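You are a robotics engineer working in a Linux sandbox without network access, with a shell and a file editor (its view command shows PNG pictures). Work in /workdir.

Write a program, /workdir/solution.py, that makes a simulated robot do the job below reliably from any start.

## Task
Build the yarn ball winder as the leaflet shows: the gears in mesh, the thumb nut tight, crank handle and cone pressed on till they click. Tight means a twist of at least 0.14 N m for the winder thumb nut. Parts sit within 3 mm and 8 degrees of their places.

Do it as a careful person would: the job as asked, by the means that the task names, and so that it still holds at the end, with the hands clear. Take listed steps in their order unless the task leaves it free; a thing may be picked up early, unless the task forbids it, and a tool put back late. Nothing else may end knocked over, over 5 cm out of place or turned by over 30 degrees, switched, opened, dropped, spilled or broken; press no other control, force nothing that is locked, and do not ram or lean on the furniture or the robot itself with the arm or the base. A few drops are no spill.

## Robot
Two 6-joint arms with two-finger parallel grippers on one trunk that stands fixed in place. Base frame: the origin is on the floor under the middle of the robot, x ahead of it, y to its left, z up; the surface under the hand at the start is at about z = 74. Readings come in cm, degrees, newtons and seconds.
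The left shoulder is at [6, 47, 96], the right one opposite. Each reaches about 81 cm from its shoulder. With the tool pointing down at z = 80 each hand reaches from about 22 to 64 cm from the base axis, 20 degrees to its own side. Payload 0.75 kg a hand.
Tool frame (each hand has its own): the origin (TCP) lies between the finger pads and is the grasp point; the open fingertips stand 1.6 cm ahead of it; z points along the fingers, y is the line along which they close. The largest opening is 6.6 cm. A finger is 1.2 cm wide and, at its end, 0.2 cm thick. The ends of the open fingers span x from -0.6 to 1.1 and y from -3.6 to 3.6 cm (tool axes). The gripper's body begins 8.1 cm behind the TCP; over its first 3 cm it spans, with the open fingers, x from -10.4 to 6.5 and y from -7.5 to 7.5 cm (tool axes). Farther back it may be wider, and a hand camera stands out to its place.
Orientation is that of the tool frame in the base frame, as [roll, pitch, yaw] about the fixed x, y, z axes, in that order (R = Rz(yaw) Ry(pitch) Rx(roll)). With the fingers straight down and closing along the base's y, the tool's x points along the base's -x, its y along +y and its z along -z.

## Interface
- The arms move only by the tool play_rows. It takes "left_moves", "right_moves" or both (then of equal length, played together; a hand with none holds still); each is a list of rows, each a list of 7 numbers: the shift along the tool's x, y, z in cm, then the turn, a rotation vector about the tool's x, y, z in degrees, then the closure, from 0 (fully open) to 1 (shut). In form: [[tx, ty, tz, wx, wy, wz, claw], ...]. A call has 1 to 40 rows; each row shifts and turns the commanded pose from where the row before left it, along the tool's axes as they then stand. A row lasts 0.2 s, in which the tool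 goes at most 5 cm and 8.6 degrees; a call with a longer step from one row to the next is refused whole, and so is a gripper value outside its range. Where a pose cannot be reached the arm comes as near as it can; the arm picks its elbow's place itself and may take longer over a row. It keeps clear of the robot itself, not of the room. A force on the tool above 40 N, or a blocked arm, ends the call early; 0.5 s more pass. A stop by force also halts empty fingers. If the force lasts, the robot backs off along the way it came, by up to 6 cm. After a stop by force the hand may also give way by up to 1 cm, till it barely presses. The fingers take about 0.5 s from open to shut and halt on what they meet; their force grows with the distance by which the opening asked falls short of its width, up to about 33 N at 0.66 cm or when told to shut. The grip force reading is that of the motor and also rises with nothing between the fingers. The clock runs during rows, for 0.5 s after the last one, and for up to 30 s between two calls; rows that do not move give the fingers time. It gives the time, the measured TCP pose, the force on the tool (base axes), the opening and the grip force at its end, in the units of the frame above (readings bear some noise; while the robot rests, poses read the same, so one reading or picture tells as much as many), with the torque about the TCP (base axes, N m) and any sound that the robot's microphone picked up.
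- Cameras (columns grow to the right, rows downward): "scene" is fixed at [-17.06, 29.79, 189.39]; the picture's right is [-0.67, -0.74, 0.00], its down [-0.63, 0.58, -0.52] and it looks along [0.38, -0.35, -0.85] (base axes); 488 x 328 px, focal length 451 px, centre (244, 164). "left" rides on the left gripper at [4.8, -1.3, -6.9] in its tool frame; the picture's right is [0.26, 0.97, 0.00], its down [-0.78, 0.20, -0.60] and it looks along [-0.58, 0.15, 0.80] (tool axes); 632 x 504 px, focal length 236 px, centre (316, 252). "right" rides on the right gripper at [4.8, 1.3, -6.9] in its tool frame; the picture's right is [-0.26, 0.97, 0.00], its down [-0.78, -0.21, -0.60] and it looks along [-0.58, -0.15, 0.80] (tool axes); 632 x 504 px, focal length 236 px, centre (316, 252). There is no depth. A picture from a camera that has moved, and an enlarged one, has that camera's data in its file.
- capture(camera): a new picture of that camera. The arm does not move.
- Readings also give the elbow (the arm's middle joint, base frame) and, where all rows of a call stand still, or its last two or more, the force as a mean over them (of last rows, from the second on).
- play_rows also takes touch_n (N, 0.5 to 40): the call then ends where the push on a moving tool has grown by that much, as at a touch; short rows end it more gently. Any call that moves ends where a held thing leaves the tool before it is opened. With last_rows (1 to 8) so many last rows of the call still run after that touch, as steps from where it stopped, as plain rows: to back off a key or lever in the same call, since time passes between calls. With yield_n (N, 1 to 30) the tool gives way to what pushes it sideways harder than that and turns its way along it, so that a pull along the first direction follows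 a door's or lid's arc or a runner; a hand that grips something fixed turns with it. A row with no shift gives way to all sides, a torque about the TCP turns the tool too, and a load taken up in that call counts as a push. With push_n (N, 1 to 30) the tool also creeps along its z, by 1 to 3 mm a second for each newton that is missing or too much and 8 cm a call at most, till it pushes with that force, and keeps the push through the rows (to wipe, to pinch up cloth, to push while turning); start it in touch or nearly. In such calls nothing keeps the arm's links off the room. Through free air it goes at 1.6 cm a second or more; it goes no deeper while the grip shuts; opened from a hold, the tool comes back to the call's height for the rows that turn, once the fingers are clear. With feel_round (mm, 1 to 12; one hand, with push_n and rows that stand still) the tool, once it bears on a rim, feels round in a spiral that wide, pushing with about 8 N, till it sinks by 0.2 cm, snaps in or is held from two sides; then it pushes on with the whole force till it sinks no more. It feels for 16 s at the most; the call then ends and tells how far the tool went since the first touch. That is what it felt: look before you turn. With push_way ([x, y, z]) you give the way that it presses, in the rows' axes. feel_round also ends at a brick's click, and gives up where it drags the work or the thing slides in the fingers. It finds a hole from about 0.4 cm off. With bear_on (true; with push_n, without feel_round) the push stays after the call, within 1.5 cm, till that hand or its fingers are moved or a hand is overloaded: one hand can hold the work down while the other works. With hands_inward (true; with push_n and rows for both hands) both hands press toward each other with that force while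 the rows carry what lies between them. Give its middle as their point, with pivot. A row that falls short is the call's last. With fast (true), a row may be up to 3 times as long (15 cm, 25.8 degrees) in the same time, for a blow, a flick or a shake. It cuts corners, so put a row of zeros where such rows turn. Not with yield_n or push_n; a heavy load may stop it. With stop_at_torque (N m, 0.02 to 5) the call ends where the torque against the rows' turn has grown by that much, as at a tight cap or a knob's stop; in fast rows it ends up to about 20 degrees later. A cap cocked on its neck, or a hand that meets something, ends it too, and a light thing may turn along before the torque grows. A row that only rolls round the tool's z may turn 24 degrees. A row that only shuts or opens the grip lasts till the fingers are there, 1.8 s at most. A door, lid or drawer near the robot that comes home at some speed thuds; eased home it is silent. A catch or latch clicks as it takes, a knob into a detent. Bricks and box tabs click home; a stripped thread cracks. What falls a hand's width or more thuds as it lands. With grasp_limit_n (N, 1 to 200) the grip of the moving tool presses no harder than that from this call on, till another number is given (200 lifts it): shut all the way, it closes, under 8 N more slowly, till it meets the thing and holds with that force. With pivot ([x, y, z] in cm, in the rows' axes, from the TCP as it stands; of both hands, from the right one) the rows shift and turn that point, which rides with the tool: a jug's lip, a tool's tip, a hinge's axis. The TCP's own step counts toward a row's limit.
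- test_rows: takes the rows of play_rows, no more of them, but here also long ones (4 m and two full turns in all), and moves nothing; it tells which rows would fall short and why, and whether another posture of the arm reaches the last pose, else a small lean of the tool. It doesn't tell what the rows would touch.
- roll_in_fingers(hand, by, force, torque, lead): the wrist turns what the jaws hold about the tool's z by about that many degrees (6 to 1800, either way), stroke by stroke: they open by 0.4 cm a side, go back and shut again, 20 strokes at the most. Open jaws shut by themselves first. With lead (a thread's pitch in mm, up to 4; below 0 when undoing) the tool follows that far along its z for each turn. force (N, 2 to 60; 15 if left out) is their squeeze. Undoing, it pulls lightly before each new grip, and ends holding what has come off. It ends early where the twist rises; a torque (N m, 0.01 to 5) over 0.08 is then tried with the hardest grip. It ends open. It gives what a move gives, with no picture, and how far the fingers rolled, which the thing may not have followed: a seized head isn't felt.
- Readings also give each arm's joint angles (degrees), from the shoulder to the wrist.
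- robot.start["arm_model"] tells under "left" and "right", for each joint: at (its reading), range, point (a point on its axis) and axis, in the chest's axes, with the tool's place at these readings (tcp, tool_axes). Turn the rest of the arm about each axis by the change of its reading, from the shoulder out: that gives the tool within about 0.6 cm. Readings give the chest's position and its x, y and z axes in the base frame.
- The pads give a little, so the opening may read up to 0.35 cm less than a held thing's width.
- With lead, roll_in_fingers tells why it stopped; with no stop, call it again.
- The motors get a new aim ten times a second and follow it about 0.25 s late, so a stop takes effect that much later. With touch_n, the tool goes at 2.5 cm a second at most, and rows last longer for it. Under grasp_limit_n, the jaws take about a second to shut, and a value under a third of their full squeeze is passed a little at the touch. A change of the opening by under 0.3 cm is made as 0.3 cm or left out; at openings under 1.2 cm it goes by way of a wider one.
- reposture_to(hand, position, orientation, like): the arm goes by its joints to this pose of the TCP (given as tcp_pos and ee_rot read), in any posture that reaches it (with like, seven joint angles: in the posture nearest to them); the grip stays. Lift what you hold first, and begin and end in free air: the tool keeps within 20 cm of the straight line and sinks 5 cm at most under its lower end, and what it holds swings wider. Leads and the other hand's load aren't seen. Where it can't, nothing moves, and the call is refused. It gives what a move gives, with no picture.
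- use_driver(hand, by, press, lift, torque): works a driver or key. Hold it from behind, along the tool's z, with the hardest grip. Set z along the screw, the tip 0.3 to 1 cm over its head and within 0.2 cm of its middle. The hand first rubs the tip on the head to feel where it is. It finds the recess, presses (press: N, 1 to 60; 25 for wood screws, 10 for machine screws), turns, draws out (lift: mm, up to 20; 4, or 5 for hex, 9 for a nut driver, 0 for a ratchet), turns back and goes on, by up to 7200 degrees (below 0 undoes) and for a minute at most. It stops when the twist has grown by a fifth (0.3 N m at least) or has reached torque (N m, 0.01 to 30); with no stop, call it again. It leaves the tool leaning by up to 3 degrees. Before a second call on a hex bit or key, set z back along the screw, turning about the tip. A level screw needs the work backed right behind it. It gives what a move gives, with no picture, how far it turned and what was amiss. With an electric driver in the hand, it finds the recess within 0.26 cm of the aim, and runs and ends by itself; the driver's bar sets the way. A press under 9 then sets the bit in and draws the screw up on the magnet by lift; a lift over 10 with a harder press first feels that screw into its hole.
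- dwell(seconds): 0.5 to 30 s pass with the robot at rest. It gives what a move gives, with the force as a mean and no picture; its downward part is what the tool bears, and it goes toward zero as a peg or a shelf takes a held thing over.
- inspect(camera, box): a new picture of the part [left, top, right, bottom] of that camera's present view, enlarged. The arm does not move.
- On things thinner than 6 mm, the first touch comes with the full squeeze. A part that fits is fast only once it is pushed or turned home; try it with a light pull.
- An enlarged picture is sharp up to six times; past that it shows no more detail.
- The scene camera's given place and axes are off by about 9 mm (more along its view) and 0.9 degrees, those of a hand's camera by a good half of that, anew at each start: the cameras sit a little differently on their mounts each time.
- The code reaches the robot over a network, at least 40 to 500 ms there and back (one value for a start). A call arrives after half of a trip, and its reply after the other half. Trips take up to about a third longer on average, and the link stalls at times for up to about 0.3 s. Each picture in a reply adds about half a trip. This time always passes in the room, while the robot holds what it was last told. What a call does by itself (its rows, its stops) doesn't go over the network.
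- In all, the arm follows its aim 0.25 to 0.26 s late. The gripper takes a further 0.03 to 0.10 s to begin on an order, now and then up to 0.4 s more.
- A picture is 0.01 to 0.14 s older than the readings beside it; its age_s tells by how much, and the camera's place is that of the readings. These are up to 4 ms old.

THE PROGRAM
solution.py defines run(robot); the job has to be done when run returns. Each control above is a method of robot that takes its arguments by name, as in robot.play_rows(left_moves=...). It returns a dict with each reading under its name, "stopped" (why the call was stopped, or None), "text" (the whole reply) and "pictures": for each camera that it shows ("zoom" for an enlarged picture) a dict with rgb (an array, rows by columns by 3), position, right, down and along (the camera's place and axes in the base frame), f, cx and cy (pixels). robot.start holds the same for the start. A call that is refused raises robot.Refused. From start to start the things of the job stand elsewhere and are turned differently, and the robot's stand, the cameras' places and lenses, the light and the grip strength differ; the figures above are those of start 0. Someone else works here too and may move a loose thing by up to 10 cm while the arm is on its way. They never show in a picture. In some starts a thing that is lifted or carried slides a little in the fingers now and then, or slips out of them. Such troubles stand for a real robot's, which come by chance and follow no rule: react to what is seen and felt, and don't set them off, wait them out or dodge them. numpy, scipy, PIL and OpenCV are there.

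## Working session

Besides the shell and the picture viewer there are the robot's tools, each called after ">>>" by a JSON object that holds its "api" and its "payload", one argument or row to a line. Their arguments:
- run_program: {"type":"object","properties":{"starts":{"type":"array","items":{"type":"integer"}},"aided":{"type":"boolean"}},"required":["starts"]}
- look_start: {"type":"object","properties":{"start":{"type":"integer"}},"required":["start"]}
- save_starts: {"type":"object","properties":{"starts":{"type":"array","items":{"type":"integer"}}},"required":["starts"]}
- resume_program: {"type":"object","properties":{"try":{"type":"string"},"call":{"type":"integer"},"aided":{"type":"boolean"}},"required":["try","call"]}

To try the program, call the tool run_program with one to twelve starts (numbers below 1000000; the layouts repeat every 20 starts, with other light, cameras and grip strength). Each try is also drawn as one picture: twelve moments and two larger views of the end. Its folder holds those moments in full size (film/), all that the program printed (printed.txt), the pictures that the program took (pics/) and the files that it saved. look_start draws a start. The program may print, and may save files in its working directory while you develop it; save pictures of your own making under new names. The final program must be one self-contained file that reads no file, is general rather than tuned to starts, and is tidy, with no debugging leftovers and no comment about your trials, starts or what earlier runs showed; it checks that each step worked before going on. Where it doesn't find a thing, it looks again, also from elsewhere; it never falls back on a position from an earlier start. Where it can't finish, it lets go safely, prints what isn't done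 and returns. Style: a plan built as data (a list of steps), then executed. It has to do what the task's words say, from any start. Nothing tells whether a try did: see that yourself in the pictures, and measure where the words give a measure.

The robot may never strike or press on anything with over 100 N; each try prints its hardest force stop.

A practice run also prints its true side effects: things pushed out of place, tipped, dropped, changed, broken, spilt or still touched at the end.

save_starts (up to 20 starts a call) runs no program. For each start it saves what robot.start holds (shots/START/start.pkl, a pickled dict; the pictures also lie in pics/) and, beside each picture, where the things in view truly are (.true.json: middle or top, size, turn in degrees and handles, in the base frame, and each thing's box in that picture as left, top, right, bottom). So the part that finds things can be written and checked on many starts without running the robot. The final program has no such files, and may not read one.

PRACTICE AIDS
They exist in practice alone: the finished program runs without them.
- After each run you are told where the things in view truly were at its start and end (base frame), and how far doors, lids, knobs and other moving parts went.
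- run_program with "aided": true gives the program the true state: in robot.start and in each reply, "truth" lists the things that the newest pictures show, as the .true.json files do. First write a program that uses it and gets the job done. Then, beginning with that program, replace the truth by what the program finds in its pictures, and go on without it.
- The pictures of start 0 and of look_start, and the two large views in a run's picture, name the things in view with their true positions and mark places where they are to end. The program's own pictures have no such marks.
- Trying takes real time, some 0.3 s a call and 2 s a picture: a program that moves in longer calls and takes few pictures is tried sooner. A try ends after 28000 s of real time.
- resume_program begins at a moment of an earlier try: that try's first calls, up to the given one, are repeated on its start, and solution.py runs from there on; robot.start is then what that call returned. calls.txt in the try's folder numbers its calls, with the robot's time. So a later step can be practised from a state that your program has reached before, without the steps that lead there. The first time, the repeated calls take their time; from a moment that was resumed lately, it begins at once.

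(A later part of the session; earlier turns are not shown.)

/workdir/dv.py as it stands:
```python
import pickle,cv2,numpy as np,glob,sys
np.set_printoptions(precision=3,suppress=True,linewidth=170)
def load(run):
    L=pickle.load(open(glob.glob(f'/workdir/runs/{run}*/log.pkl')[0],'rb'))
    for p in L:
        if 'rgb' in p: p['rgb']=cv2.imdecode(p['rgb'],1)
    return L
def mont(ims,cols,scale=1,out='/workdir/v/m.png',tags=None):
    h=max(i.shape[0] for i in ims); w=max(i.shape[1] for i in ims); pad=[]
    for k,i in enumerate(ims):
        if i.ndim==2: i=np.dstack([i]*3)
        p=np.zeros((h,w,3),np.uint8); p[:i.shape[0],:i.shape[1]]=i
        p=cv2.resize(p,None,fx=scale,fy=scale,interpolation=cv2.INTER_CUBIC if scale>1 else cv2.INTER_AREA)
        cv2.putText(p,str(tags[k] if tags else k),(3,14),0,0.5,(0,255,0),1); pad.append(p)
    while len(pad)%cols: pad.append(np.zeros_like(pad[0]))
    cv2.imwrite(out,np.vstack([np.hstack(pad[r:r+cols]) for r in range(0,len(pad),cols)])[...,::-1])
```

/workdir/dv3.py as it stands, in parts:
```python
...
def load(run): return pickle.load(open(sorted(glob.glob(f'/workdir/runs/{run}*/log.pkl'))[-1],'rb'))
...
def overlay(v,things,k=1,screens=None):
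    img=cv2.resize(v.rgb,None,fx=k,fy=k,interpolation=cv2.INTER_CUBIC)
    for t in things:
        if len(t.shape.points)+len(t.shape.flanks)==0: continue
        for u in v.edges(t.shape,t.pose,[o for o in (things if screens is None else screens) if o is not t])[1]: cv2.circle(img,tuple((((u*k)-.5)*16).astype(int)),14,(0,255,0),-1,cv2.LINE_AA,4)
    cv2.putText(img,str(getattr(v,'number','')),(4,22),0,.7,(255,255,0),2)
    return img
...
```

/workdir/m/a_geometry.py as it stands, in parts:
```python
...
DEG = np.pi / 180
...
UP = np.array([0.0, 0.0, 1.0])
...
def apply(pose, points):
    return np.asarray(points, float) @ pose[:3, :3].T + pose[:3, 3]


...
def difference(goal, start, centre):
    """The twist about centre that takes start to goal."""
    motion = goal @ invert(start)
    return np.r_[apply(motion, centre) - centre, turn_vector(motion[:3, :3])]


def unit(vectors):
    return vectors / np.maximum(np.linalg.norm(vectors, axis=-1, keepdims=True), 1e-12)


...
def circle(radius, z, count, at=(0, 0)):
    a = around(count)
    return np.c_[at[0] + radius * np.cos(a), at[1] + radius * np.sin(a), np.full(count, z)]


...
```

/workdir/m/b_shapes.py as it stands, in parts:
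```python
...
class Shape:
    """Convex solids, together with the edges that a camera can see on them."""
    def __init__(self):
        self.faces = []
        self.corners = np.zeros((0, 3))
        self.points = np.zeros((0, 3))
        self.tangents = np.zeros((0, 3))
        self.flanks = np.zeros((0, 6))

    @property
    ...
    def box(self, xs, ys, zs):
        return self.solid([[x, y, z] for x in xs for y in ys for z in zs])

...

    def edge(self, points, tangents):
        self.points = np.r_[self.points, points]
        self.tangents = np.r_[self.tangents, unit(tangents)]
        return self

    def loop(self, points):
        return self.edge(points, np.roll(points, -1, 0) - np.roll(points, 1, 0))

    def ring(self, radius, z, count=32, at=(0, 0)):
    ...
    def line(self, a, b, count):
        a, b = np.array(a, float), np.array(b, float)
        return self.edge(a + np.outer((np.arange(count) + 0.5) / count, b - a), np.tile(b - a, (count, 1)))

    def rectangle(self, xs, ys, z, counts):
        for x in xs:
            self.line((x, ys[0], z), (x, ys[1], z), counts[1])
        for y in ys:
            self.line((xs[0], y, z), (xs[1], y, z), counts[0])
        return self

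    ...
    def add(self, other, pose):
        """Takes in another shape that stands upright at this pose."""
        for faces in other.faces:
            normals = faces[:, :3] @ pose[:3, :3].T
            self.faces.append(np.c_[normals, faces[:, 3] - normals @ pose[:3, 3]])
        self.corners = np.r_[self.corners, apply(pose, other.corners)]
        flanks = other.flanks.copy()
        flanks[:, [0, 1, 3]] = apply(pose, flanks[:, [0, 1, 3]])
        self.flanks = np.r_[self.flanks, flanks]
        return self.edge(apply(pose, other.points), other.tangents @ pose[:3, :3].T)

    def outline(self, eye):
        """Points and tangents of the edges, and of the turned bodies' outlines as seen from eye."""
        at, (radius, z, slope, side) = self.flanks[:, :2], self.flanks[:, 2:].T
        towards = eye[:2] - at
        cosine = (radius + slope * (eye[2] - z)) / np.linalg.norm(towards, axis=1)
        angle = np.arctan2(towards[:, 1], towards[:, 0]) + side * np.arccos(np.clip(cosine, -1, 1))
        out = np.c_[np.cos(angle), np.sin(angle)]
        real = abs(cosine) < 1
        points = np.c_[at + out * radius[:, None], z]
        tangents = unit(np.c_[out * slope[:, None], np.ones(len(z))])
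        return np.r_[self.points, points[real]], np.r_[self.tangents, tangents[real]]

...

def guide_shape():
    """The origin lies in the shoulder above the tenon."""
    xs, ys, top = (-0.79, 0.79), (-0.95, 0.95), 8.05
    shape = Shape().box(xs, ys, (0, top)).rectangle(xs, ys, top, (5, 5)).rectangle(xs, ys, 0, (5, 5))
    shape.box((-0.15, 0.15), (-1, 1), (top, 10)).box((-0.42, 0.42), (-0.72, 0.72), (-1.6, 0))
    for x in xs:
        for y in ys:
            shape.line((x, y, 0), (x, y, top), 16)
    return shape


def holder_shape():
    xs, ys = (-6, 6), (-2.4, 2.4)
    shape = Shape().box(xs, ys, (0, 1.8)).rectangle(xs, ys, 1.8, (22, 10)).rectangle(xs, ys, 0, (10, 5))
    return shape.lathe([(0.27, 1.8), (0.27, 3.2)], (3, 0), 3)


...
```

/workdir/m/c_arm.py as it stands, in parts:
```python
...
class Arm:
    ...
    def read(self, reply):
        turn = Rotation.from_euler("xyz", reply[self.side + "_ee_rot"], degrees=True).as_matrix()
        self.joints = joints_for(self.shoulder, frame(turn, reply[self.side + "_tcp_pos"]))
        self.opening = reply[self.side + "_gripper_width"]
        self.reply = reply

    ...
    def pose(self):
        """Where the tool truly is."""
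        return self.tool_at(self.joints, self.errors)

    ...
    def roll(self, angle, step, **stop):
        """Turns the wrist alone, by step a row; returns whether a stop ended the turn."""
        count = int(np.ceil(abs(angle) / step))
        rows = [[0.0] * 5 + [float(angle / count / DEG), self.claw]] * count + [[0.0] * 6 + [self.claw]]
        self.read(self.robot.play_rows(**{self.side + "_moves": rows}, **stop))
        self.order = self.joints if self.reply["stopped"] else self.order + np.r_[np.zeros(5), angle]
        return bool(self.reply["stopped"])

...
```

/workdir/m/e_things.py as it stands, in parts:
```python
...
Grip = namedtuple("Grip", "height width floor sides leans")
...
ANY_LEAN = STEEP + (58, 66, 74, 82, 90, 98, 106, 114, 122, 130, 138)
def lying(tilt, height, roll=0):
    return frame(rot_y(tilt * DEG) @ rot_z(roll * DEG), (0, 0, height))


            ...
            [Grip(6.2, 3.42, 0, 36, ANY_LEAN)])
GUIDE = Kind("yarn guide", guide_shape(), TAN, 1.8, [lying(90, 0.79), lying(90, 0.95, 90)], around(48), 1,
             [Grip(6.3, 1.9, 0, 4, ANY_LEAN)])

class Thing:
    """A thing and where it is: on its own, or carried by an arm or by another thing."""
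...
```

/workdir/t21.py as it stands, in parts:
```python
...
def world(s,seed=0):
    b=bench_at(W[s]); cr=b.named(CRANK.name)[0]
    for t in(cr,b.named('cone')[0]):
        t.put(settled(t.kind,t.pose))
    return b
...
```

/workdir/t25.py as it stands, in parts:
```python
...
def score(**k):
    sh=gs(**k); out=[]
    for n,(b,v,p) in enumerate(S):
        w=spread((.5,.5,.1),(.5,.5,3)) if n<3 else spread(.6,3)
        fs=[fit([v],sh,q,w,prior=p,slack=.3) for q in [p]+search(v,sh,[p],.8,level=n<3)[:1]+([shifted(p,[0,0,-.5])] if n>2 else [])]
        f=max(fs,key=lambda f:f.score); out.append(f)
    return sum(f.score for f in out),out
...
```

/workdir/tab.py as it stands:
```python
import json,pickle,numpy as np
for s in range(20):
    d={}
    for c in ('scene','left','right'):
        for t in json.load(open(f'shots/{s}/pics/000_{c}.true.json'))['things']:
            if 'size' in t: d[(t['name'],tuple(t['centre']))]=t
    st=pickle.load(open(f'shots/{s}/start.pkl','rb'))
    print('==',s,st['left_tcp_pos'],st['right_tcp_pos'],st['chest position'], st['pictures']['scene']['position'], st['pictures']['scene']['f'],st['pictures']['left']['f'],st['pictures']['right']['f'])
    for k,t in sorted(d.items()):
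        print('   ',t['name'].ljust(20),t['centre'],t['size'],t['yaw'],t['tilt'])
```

View /workdir/v/m.png

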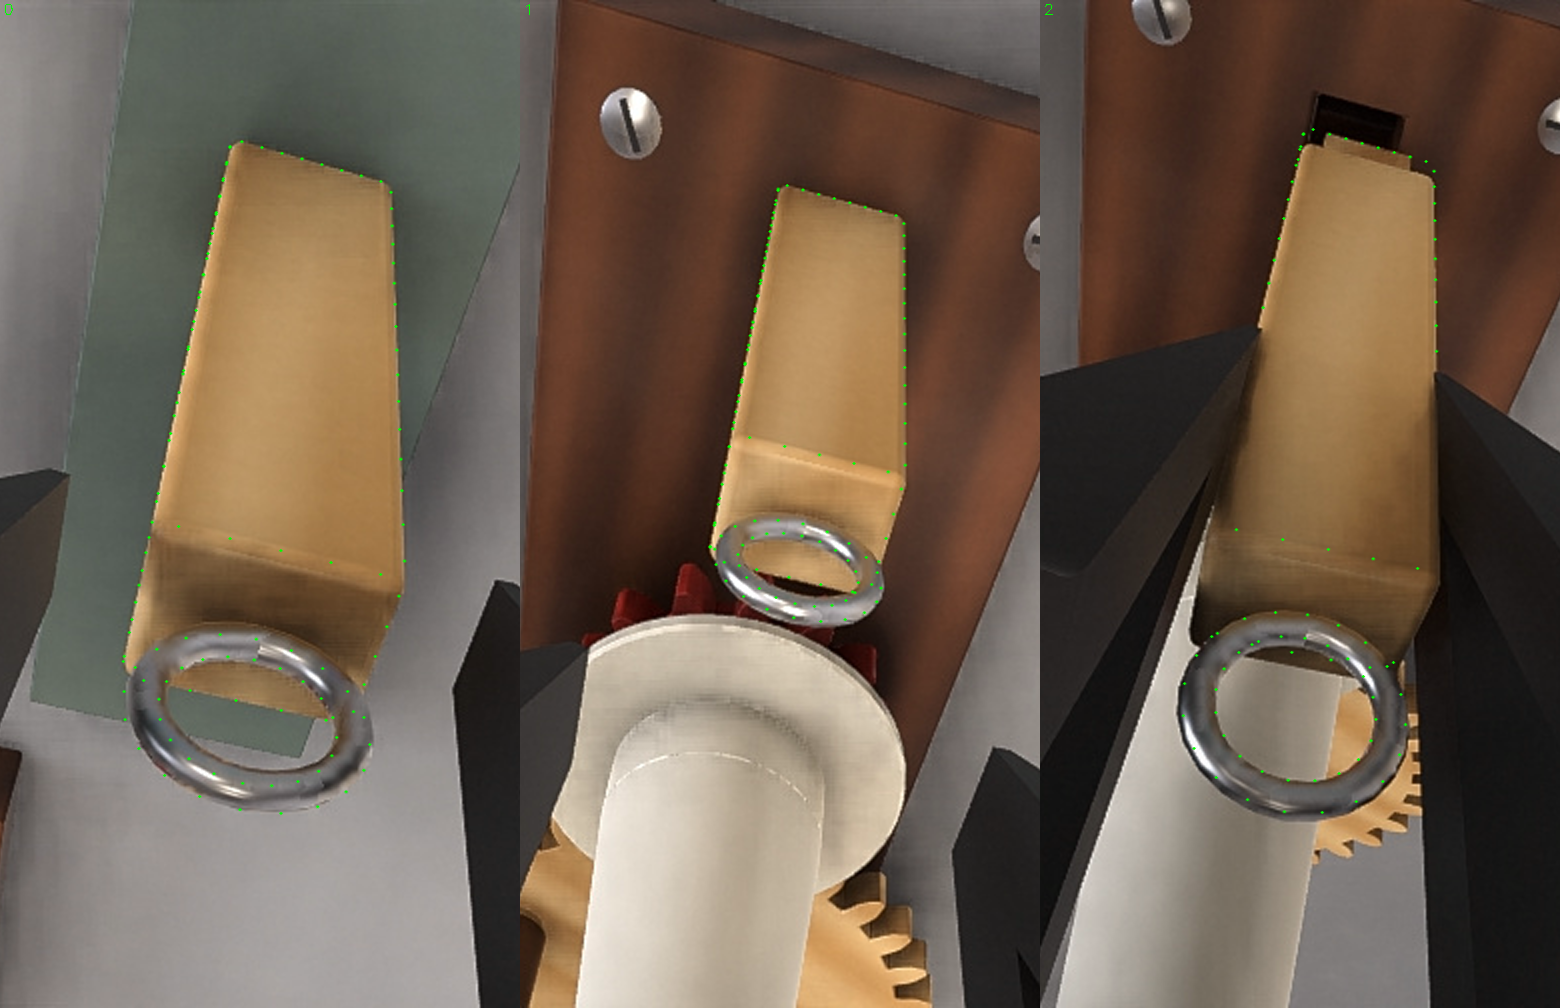

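```bash
cd /workdir && python - <<'E'
import re
p='m/b_shapes.py'; s=open(p).read()
s=s.replace("""        self.tangents = np.zeros((0, 3))
""","""        self.tangents = np.zeros((0, 3))
        self.bulges = np.zeros(0)
""")
s=s.replace("""    def edge(self, points, tangents):
        self.points = np.r_[self.points, points]
        self.tangents = np.r_[self.tangents, unit(tangents)]
        return self

    def loop(self, points):
        return self.edge(points, np.roll(points, -1, 0) - np.roll(points, 1, 0))
""","""    def edge(self, points, tangents, bulge=0.0):
        \"\"\"With a bulge, the points are the core of a wire, whose outline is seen that far to one side.\"\"\"
        self.points = np.r_[self.points, points]
        self.tangents = np.r_[self.tangents, unit(tangents)]
        self.bulges = np.r_[self.bulges, np.broadcast_to(bulge, len(points))]
        return self

    def loop(self, points, bulge=0.0):
        return self.edge(points, np.roll(points, -1, 0) - np.roll(points, 1, 0), bulge)
""")
s=s.replace("return self.edge(apply(pose, other.points), other.tangents @ pose[:3, :3].T)","return self.edge(apply(pose, other.points), other.tangents @ pose[:3, :3].T, other.bulges)")
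s=s.replace("""        return np.r_[self.points, points[real]], np.r_[self.tangents, tangents[real]]""","""        edges = self.points + self.bulges[:, None] * unit(np.cross(self.tangents, eye - self.points))
        return np.r_[edges, points[real]], np.r_[self.tangents, tangents[real]]""")
a=s.index("def guide_shape"); b=s.index("def holder_shape")
s=s[:a]+'''def guide_shape(top=8.1, Rc=0.8, r=0.13, zc=9.0, hx=0.79, hy=0.99, tx=0.4, ty=0.7):
    """The origin lies in the shoulder above the tenon; a wire eye stands on the top."""
    xs, ys, tenon = (-hx, hx), (-hy, hy), ((-tx, tx), (-ty, ty))
    shape = Shape().box(xs, ys, (0, top)).rectangle(xs, ys, top, (4, 4)).rectangle(xs, ys, 0, (8, 10))
    shape.box(*tenon, (-1.6, 0)).rectangle(*tenon, -1.6, (4, 8)).box((-0.005, 0.005), (-1, 1), (top, 10))
    for x in xs:
        for y in ys:
            shape.line((x, y, 0), (x, y, top), 16)
    eye = circle(Rc, 0, 14)[:, [2, 0, 1]] + zc * UP
    return shape.loop(eye, r).loop(eye, -r)


'''+s[b:]
open(p,'w').write(s)
E
cat > t25c.py <<'E'
src=open('t25.py').read().split("k=dict(")[0]; exec(src)
gs=guide_shape
k=dict(top=8.1,Rc=.8,r=.13,zc=9.0,hy=.99,hx=.79,tx=.4)
for it in range(3):
    for key,d in (('Rc',.02),('r',.01),('top',.08),('zc',.06),('hy',.015),('tx',.02)):
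        c=[k[key]+d*j/(it+1) for j in range(-3,4)]
        sc=[score(**{**k,key:x})[0] for x in c]; k[key]=round(c[int(np.argmax(sc))],3)
    print(k,max(sc))
_,fs=score(**k); ims=[]
for (b,v,p),f in list(zip(S,fs)):
    print(round(f.score,2),f.pose[:3,3]-p[:3,3],difference(f.pose,p,p[:3,3])[3:]/DEG); t=Thing(GUIDE,f.pose); t.shape=gs(**k); im=overlay(v,[t],2); ims.append(im[:,380:900])
mont([ims[1],ims[2],ims[3]],3,.8)
E
python t25c.py
```

```text
{'top': 8.02, 'Rc': 0.78, 'r': 0.13, 'zc': 9.0, 'hy': 0.99, 'hx': 0.79, 'tx': 0.34} 3.7182937
{'top': 7.98, 'Rc': 0.78, 'r': 0.13, 'zc': 8.97, 'hy': 0.99, 'hx': 0.79, 'tx': 0.34} 3.7201436
{'top': 7.98, 'Rc': 0.78, 'r': 0.127, 'zc': 8.97, 'hy': 0.99, 'hx': 0.79, 'tx': 0.34} 3.7202258
0.74 [ 0.022 -0.153  0.1  ] [ 0.027 -0.202 -0.512]
0.72 [-0.046 -0.478  0.15 ] [ 0.09  -0.184 -0.035]
0.81 [-0.01  -0.051  0.09 ] [-0.197 -0.195  0.048]
0.72 [ 0.016 -0.136 -0.376] [ 1.15   0.369 -0.152]
0.73 [ 0.007 -0.128 -0.365] [ 1.119  0.399 -0.471]
```

View /workdir/v/m.png

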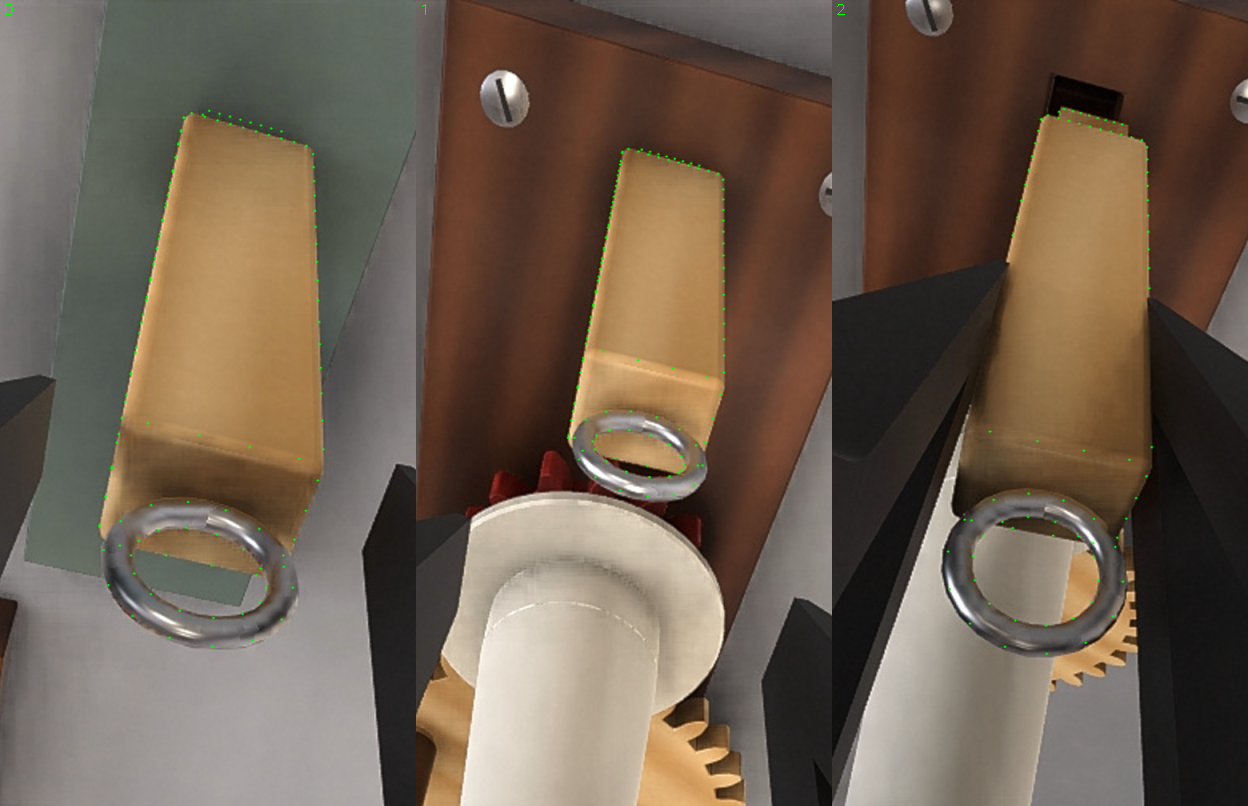

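```bash
cd /workdir && python - <<'E'
p='m/b_shapes.py'; s=open(p).read()
a=s.index("def guide_shape"); b=s.index("def holder_shape")
s=s[:a]+'''def guide_shape():
    """The origin lies in the shoulder above the tenon; a wire eye stands on the top."""
    xs, ys, top, tenon = (-0.79, 0.79), (-0.99, 0.99), 8.0, ((-0.36, 0.36), (-0.7, 0.7))
    shape = Shape().box(xs, ys, (0, top)).rectangle(xs, ys, top, (4, 4)).rectangle(xs, ys, 0, (8, 10))
    shape.box(*tenon, (-1.6, 0)).rectangle(*tenon, -1.6, (4, 8)).box((-0.005, 0.005), (-0.9, 0.9), (top, 9.9))
    for x in xs:
        for y in ys:
            shape.line((x, y, 0), (x, y, top), 16)
    eye = circle(0.78, 0, 14)[:, [2, 0, 1]] + 9 * UP
    return shape.loop(eye, 0.13).loop(eye, -0.13)


'''+s[b:]
open(p,'w').write(s)
p='m/e_things.py'; s=open(p).read()
s=s.replace("[lying(90, 0.79), lying(90, 0.95, 90)]","[lying(90, 0.8), lying(90, 1.0, 90)]").replace("Grip(6.3, 1.9, 0, 4, ANY_LEAN)","Grip(6.3, 2.0, 0, 2, ANY_LEAN)")
open(p,'w').write(s)
E
cat t21.py; cat t22.py | head -30; python tab.py 2>/dev/null | head -30
```

```text
# offline planning test
args=__import__('sys').argv[1:]; __name__='x'; exec(open('/workdir/dv3.py').read())
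W=pickle.load(open('worlds.pkl','rb'))
def world(s,seed=0):
    b=bench_at(W[s]); cr=b.named(CRANK.name)[0]
    for t in(cr,b.named('cone')[0]):
        t.put(settled(t.kind,t.pose))
    return b
if args:
  for s in eval(args[0]):
    b=world(s,int(args[1]) if len(args)>1 else 0); out=[]; t0=time.time()
    cr=b.named(CRANK.name)[0]
    if cr.middle[2]>76 or s==9:
        m=move_aside(b,cr); out.append('clear'+('!' if m is None else '')); 
        if m: cr.put(m.goal)
    for kind,seat in SEATS:
        o=kind.name[:6]+':'
        for k in range(4):
            ms=[(next_move(b,p,seat),p) for p in b.loose() if p.kind is kind]
            ms=[m for m in ms if m[0][0]]
            if not ms: o+='FAIL'; p=[p for p in b.loose() if p.kind is kind][0]; p.put(seated_poses(b,seat)[0]); p.fitted=True; break
            (m,last),p=min(ms,key=lambda m:m[0][0].cost+3*(not m[0][1]))
            o+=f"{m.arm.side[0].upper()}{lean_of(p.pose@m.grasp):.0f}/{lean_of(m.goal@m.grasp):.0f}"+(f"({m.cost:.1f})" if last else '^' if tilt_of(m.goal)<1 else '_')
            p.put(m.goal)
            if last: p.fitted=True; break
        out.append(o)
    print(s,' '.join(out),f'{time.time()-t0:.0f}s',flush=True)
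import sys; CASES=sys.argv[1]; sys.argv=sys.argv[:1]; exec(open('/workdir/t21.py').read())
def blocker(b,tools,points,left=()):
    best=(9,'')
    keep=b.things
    for t in [None]+b.others(*left):
        b.things=[] if t is None else [t]; r=b.room(tools,points).min()
        if r<best[0]-1e-6: best=(round(float(r),2),t.name if t else 'floor/wall')
    b.things=keep; return best
def why(b,part,top=8):
  for grip in part.kind.grips:
    pts=hand_points(grip.width+.6); G=grasps_of(part,grip,grip.width+.6); print(part.name,part.middle,'heading',round(heading_of(part.pose)/DEG),'grasps',len(G))
    for arm in b.arms:
        picks=part.pose@G
        if not len(G): return
        st=[picks,shifted(picks,UP*lift_of(part))]+[backed(picks,by) for by in STAND_OFFS]
        c,_=stations_cost(arm,st); ok=np.flatnonzero(np.isfinite(c)); print(' ',arm.side,'reachable',len(ok))
        R=[(blocker(b,np.array([s[g] for s in st]),pts),round(lean_of(picks[g])),round(lean_of(G[g]))) for g in ok[:200]]
        print('    ',sorted(R,reverse=True)[:top])
if __name__=='x':
  for s,n,i in eval(CASES):
    b=world(s); print('==',s); why(b,b.named(n)[i],4)
== 0 [34.46, 7.1, 97.84] [31.11, -16.78, 108.88] [-0.0, 0.01, 96.01] [-17.06  29.79 189.39] 450.6 235.7 235.7
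    brass spacer         [22.8, -25.4, 74.5] [2.2, 2.2, 1.0] 44.0 0
    brass spacer         [31.8, 10.5, 74.5] [2.2, 2.2, 1.0] 23.0 0
    crank handle         [40.6, -4.1, 76.9] [1.9, 1.9, 4.9] -117.0 87
    large gear           [38.0, -42.6, 75.7] [13.5, 13.5, 3.4] 104.0 0
    leaflet              [67.1, -6.3, 87.3] [42.0, 19.3, 26.5] -90.0 0
    parts holder         [45.2, 10.0, 75.6] [12.0, 4.8, 3.2] -90.0 0
    safety pin box       [42.5, 29.0, 74.8] [7.5, 4.5, 1.7] -97.0 0
    small gear           [49.3, -2.7, 76.0] [6.3, 6.2, 4.0] 88.0 0
    winder thumb nut     [21.4, -6.6, 74.6] [2.8, 2.8, 1.3] -87.0 0
    winding cone         [52.4, -18.4, 76.6] [7.0, 7.0, 9.2] -33.0 102
    yarn guide           [45.2, 13.0, 80.0] [1.6, 2.0, 11.6] -90.0 0
== 1 [33.87, 9.77, 97.85] [31.29, -16.45, 110.64] [0.02, -0.01, 96.0] [ 29.77  46.01 155.51] 384.5 235.7 235.7
    brass spacer         [42.6, 9.2, 74.5] [2.2, 2.2, 1.0] -38.0 0
    brass spacer         [59.5, -14.1, 74.5] [2.2, 2.2, 1.0] -99.0 0
    crank handle         [31.7, 10.2, 74.9] [1.9, 1.9, 4.9] 133.0 88
    large gear           [55.4, -37.5, 75.7] [13.5, 13.5, 3.4] -177.0 0
    parts holder         [54.0, 12.3, 75.6] [12.0, 4.8, 3.2] -105.0 0
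    safety pin box       [52.5, 29.0, 74.8] [7.5, 4.5, 1.7] -97.0 0
    small gear           [59.4, -2.3, 76.0] [6.3, 6.2, 4.0] -80.0 0
    winder thumb nut     [37.1, 3.8, 74.6] [2.8, 2.8, 1.3] 152.0 0
    winding cone         [60.8, -20.8, 76.6] [7.0, 7.0, 9.2] 33.0 102
    yarn guide           [54.7, 15.2, 80.0] [1.6, 2.0, 11.6] -105.0 0
== 2 [34.76, 5.42, 97.79] [39.57, -37.55, 103.95] [0.01, 0.0, 95.99] [-47.91  55.24 163.88] 450.6 235.7 235.7
    brass spacer         [27.9, -49.5, 74.5] [2.2, 2.2, 1.0] -143.0 0
    brass spacer         [46.3, -21.6, 74.5] [2.2, 2.2, 1.0] 99.0 0
    large gear           [56.0, -39.2, 75.7] [13.5, 13.5, 3.4] 60.0 0
    leaflet              [64.8, -4.6, 87.3] [42.0, 19.3, 26.5] -76.0 0
    parts holder         [44.9, 4.9, 75.6] [12.0, 4.8, 3.2] -89.0 0
    safety pin box       [42.5, 24.0, 74.8] [7.5, 4.5, 1.7] -97.0 0
```

```bash
cd /workdir && sed -i 's/Grip(6.3, 2.0, 0, 2, ANY_LEAN)/Grip(6.3, 1.9, 0, 4, ANY_LEAN)/' m/e_things.py && (python t21.py "range(0,20,2)" > /tmp/a.txt & python t21.py "range(1,20,2)" > /tmp/b.txt; wait; sort -n /tmp/a.txt /tmp/b.txt)
```

```text
0 clear spacer:R8/8(0.8) spacer:R16/16(1.6) large :R0/0(0.3) small :R16/16(1.2) thumb :R0/0(0.3) crank :R0/0(0.2) cone:R50/52^R0/0(0.1) yarn g:L8/8(0.4) 23s
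1 spacer:R16/16(1.9) spacer:L8/8^R0/0(0.6) large :R0/0(0.4) small :R32/32^R8/8(0.6) thumb :R0/0(1.2) crank :L35/52^R0/0(0.2) cone:R10/10_R53/52(5.6) yarn g:L24/24(1.9) 38s
2 spacer:R0/0(0.5) spacer:R8/8(0.9) large :R0/0(0.4) small :R24/24(2.0) thumb :R0/0(0.3) crank :R29/58^R0/0(0.2) cone:R51/52(5.4) yarn g:L15/16(1.0) 81s
3 spacer:R8/8(0.9) spacer:R8/8(1.1) large :R0/0(0.4) small :R16/16(1.4) thumb :R0/0(0.4) crank :FAIL cone:R4/4_R53/52(5.7) yarn g:L24/24(1.8) 16s
4 spacer:R0/0(0.7) spacer:R32/32^R0/0(0.6) large :R0/0(0.3) small :R0/0(0.5) thumb :R24/24^R0/0(0.1) crank :R29/58^R0/0(0.2) cone:FAIL yarn g:L40/40(4.0) 33s
5 spacer:R8/8(1.2) spacer:L24/24^R0/0(0.8) large :R0/0(0.5) small :FAIL thumb :R0/0(0.9) crank :R1/1_R29/58(6.6) cone:R56/46(4.7) yarn g:L40/40(4.2) 16s
6 spacer:R0/0(0.8) spacer:L0/0^R0/0(0.5) large :R0/0(0.3) small :R8/8(1.0) thumb :R16/16^R0/0(0.1) crank :R41/46(4.7) cone:R57/52(6.1) yarn g:L16/16(0.9) 28s
7 spacer:R8/8(0.8) spacer:R16/16(1.4) large :R8/8(0.6) small :L8/8^R0/0(0.6) thumb :R0/0(0.2) crank :FAIL cone:R53/52(6.3) yarn g:L24/24(1.9) 21s
8 spacer:R0/0(0.7) spacer:R8/8(0.9) large :R0/0(0.3) small :R8/8(0.7) thumb :R0/0(0.1) crank :L13/13_R21/66(7.7) cone:R36/66^R0/0(0.1) yarn g:L32/32(2.6) 27s
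9 clear spacer:R8/8(0.9) spacer:L24/24^R0/0(0.6) large :R0/0(0.4) small :R8/8(0.6) thumb :R0/0(0.7) crank :R41/46(4.5) cone:R56/46(4.8) yarn g:L24/24(2.3) 19s
10 spacer:R0/0(0.6) spacer:R8/8(0.7) large :R0/0(0.3) small :R0/0(0.4) thumb :R0/0(0.1) crank :R35/52^R0/0(0.2) cone:R45/58^R0/0(0.1) yarn g:L16/16(1.6) 34s
11 clear spacer:R0/0(0.6) spacer:R0/0(0.6) large :R1/0(0.4) small :R8/8(0.6) thumb :R0/0(0.3) crank :R13/74(9.9) cone:R4/4_R57/52(6.1) yarn g:L25/24(1.9) 24s
12 spacer:R0/0(0.6) spacer:R0/0(0.7) large :R0/0(0.5) small :R32/32^R0/0(0.4) thumb :R0/0(0.1) crank :R21/66(7.7) cone:R51/52(5.6) yarn g:FAIL 23s
13 spacer:R8/8(0.8) spacer:R0/0(0.6) large :R0/0(0.3) small :R8/8(0.6) thumb :R0/0(0.2) crank :R11/11_R41/46^R0/0(0.3) cone:R44/58^R8/8(0.4) yarn g:L24/24(2.0) 33s
14 spacer:L16/16^R8/8(0.9) spacer:L32/32^R0/0(0.6) large :R0/0(0.4) small :R8/8(0.7) thumb :R0/0(1.0) crank :L41/46^R0/0(0.2) cone:R45/58^R8/8(0.3) yarn g:L24/24(1.7) 35s
15 spacer:R8/8(0.9) spacer:L16/16^R0/0(0.6) large :R0/0(0.3) small :R0/0(0.4) thumb :R8/8^R0/0(0.1) crank :L41/46^R0/0(0.2) cone:FAIL yarn g:L16/16(0.9) 36s
16 spacer:R0/0(0.7) spacer:R8/8(0.9) large :R0/0(0.3) small :R0/0(0.4) thumb :R0/0(0.1) crank :R21/66(7.4) cone:R44/58^R0/0(0.1) yarn g:L24/24(2.0) 16s
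17 spacer:R8/8(1.1) spacer:FAIL large :R0/0(0.5) small :L1/0^R8/8(0.9) thumb :R0/0(0.3) crank :R35/52^R8/8(0.6) cone:R56/46(4.9) yarn g:L40/40(4.4) 30s
18 spacer:R0/0(0.8) spacer:R24/24(2.0) large :R0/0(0.3) small :L8/8^R0/0(0.5) thumb :R0/0(0.1) crank :R13/74(9.8) cone:R20/20_R53/52(5.6) yarn g:L16/16(0.9) 21s
19 spacer:R0/0(0.7) spacer:L0/0^R0/0(0.6) large :R8/8(0.7) small :R8/8(0.7) thumb :R0/0(0.1) crank :L35/52^R0/0(0.2) cone:R57/52(6.0) yarn g:L16/16(1.0) 29s
```

```bash
cd /workdir && python t22.py "[(17,'spacer',0),(17,'spacer',1),(5,'small gear',0),(3,'crank handle',0),(7,'crank handle',0),(4,'cone',0),(15,'cone',0),(12,'yarn guide',0)]" 2>&1 | cut -c1-220; python - <<'E'
exec(open('/workdir/dv3.py').read().split("if __name__")[0])
L=load('022')
print({str(t[3].get('heard')) for t in L['trace']}, [k for k in L['trace'][-1][3] if not k.startswith(('left','right'))])
E
```

```text
== 17
spacer [ 44.909 -13.726  74.469] heading 0 grasps 312
  right reachable 225
     [((0.19, 'spacer'), 0, 0), ((0.19, 'spacer'), 0, 0), ((0.19, 'spacer'), 0, 0), ((0.19, 'spacer'), 0, 0)]
  left reachable 5
     [((0.14, 'spacer'), 46, 46), ((0.14, 'spacer'), 46, 46), ((0.14, 'spacer'), 46, 46), ((-0.25, 'floor/wall'), 46, 46)]
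== 17
spacer [63.063 -4.892 74.508] heading 0 grasps 312
  right reachable 11
     [((0.17, 'spacer'), 40, 40), ((-0.38, 'base'), 40, 40), ((-0.69, 'base'), 46, 46), ((-0.69, 'base'), 46, 46)]
  left reachable 0
     []
== 5
small gear [68.572 -9.07  75.972] heading 18 grasps 420
  right reachable 5
     [((0.09, 'small gear'), 52, 52), ((0.09, 'small gear'), 46, 46), ((-0.05, 'base'), 52, 52), ((-1.23, 'base'), 52, 52)]
  left reachable 0
     []
== 3
crank handle [53.953  1.376 74.905] heading -86 grasps 42
  right reachable 0
     []
  left reachable 0
     []
crank handle [53.953  1.376 74.905] heading -86 grasps 36
  right reachable 0
     []
  left reachable 2
     [((-0.22, 'base'), 37, 88), ((-0.32, 'base'), 37, 88)]
== 7
crank handle [58.594 -1.319 74.905] heading -65 grasps 42
  right reachable 0
     []
  left reachable 0
     []
crank handle [58.594 -1.319 74.905] heading -65 grasps 36
  right reachable 2
     [((0.17, 'crank handle'), 37, 88), ((-0.63, 'base'), 37, 88)]
  left reachable 0
     []
== 4
cone [ 58.595 -21.802  76.495] heading -55 grasps 300
  right reachable 110
     [((0.22, 'cone'), 12, 114), ((0.22, 'cone'), 4, 106), ((0.22, 'cone'), 4, 106), ((0.21, 'cone'), 12, 114)]
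  left reachable 0
     []
== 15
cone [ 46.413 -20.43   76.495] heading -91 grasps 300
  right reachable 131
     [((0.22, 'cone'), 4, 106), ((0.22, 'cone'), 4, 106), ((0.2, 'cone'), 4, 98), ((0.2, 'cone'), 4, 98)]
  left reachable 0
     []
== 12
yarn guide [51.72   8.17  79.896] heading -122 grasps 100
  right reachable 10
     [((0.18, 'yarn guide'), 66, 66), ((0.18, 'yarn guide'), 66, 66), ((0.17, 'yarn guide'), 52, 52), ((0.17, 'yarn guide'), 52, 52)]
  left reachable 17
     [((0.37, 'yarn guide'), 66, 66), ((0.37, 'yarn guide'), 58, 58), ((0.37, 'yarn guide'), 58, 58), ((0.37, 'yarn guide'), 52, 52)]
{'snap', 'None'} ['stopped', 'text', 'clock', 'chest position', 'chest axes']
```

```bash
cd /workdir && cat > map.py <<'E'
import sys; A=sys.argv[1:]; sys.argv=sys.argv[:1]; exec(open('/workdir/t21.py').read())
def draw(b,tag='',k=5.5):
    img=np.full((int(80*k),int(96*k),3),255,np.uint8)
    px=lambda P:np.c_[(32-P[:,1])*k,(92-P[:,0])*k].astype(np.int32)
    for t in b.things[1:]:
        c=apply(t.pose,t.shape.corners); h=cv2.convexHull(px(c)); col={'base':(120,60,20),'leaflet':(200,200,200),'holder':(60,120,60),'cone':(180,180,120),'small gear':(200,0,0),'thumb nut':(0,0,0),'spacer':(220,180,0),'crank handle':(200,0,200)}.get(t.name,(220,160,90))
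        cv2.fillPoly(img,[h],col)
    for a in b.arms: cv2.circle(img,tuple(px(a.shoulder[None])[0]),int(59.8*k),(0,0,255),1)
    cv2.putText(img,tag,(4,24),0,.8,(0,0,0),2); return img
if A: mont([draw(world(s),str(s)) for s in eval(A[0])],4,.75,tags=['']*30)
E
python map.py "[3,4,5,7,12,15,17,11]"
```

```text
(no output)
```

View /workdir/v/m.png

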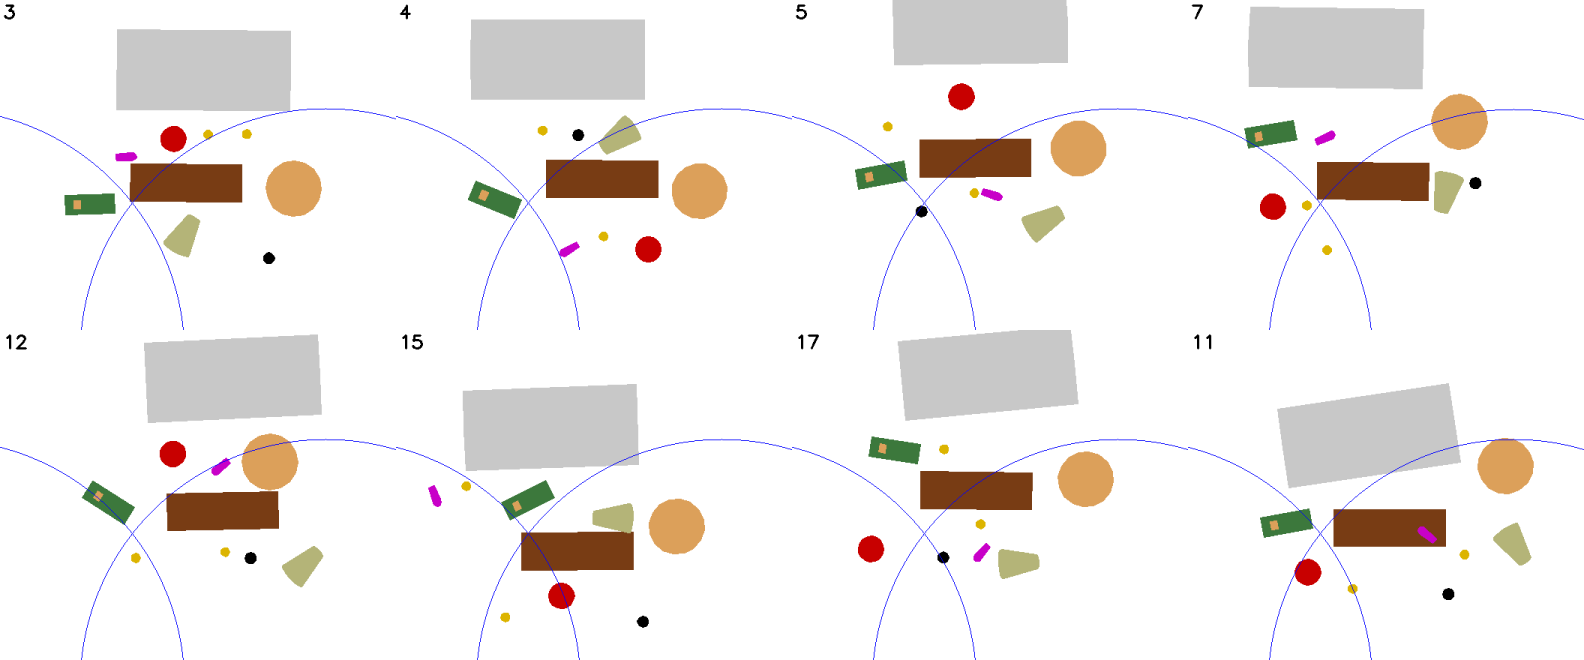

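```bash
cd /workdir && python - <<'E'
import pickle
s=pickle.load(open('shots/0/start.pkl','rb'))
m=s['arm_model']['left']
print({k:(v if k!='joints' else '') for k,v in m.items()} if isinstance(m,dict) else type(m))
for j in (m['joints'] if isinstance(m,dict) else m): print(j)
E
sed 's/^if __name__==.x.:/JOINT_HIGH[1]=71.5*DEG; JOINT_LOW[2]=20*DEG\nif 1:/' t22.py > t22b.py; python t22b.py "[(17,'spacer',1),(5,'small gear',0),(3,'crank handle',0),(7,'crank handle',0)]" | cut -c1-200
```

```text
{'at': [54.46, 28.2, 0.0, 65.25, 0.14, 87.56, 54.13], 'range': [[-175.0, 175.0], [-104.0, 70.0], [0.0, 0.0], [2.0, 178.0], [-175.0, 175.0], [-105.0, 126.0], [-175.0, 175.0]], 'point': [[6.0, 47.0, -4.8], [6.0, 47.0, 0.0], [6.0, 47.0, 0.0], [17.29, 31.2, 23.63], [28.9, 14.95, 22.42], [34.7, 6.83, 21.82], [34.57, 6.96, 11.35]], 'axis': [[0.0, 0.0, -1.0], [0.8137, 0.5813, 0.0], [0.0, 0.0, 0.0], [0.8137, 0.5813, 0.0], [-0.5803, 0.8122, 0.0602], [0.8136, 0.5814, -0.0025], [0.0122, -0.0129, 0.9998]], 'slides': [False, False, False, False, False, False, False], 'tcp': [34.46, 7.09, 1.85], 'tool_axes': [[-0.9999, 0.0047, 0.0115], [0.0049, 0.9999, 0.0128], [-0.0114, 0.0129, -0.9999]]}
== 17
spacer [63.063 -4.892 74.508] heading 0 grasps 312
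  right reachable 14
     [((0.17, 'spacer'), 40, 40), ((-0.18, 'base'), 40, 40), ((-0.31, 'base'), 40, 40), ((-0.38, 'base'), 40, 40)]
  left reachable 0
     []
== 5
small gear [68.572 -9.07  75.972] heading 18 grasps 420
  right reachable 9
     [((0.09, 'small gear'), 52, 52), ((0.09, 'small gear'), 46, 46), ((0.09, 'small gear'), 46, 46), ((0.09, 'small gear'), 46, 46)]
  left reachable 0
     []
== 3
crank handle [53.953  1.376 74.905] heading -86 grasps 42
  right reachable 0
     []
  left reachable 2
     [((-0.26, 'base'), 35, 122), ((-0.26, 'base'), 35, 122)]
crank handle [53.953  1.376 74.905] heading -86 grasps 36
  right reachable 2
     [((-0.22, 'base'), 37, 88), ((-0.32, 'base'), 37, 88)]
  left reachable 6
     [((0.04, 'base'), 23, 92), ((0.01, 'base'), 30, 88), ((-0.01, 'base'), 23, 92), ((-0.08, 'base'), 30, 88)]
== 7
crank handle [58.594 -1.319 74.905] heading -65 grasps 42
  right reachable 0
     []
  left reachable 0
     []
crank handle [58.594 -1.319 74.905] heading -65 grasps 36
  right reachable 3
     [((0.17, 'crank handle'), 37, 88), ((-0.63, 'base'), 37, 88), ((-0.73, 'base'), 30, 88)]
  left reachable 0
     []Traceback (most recent call last):
  File "<stdin>", line 5, in <module>
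KeyError: 'joints'
```

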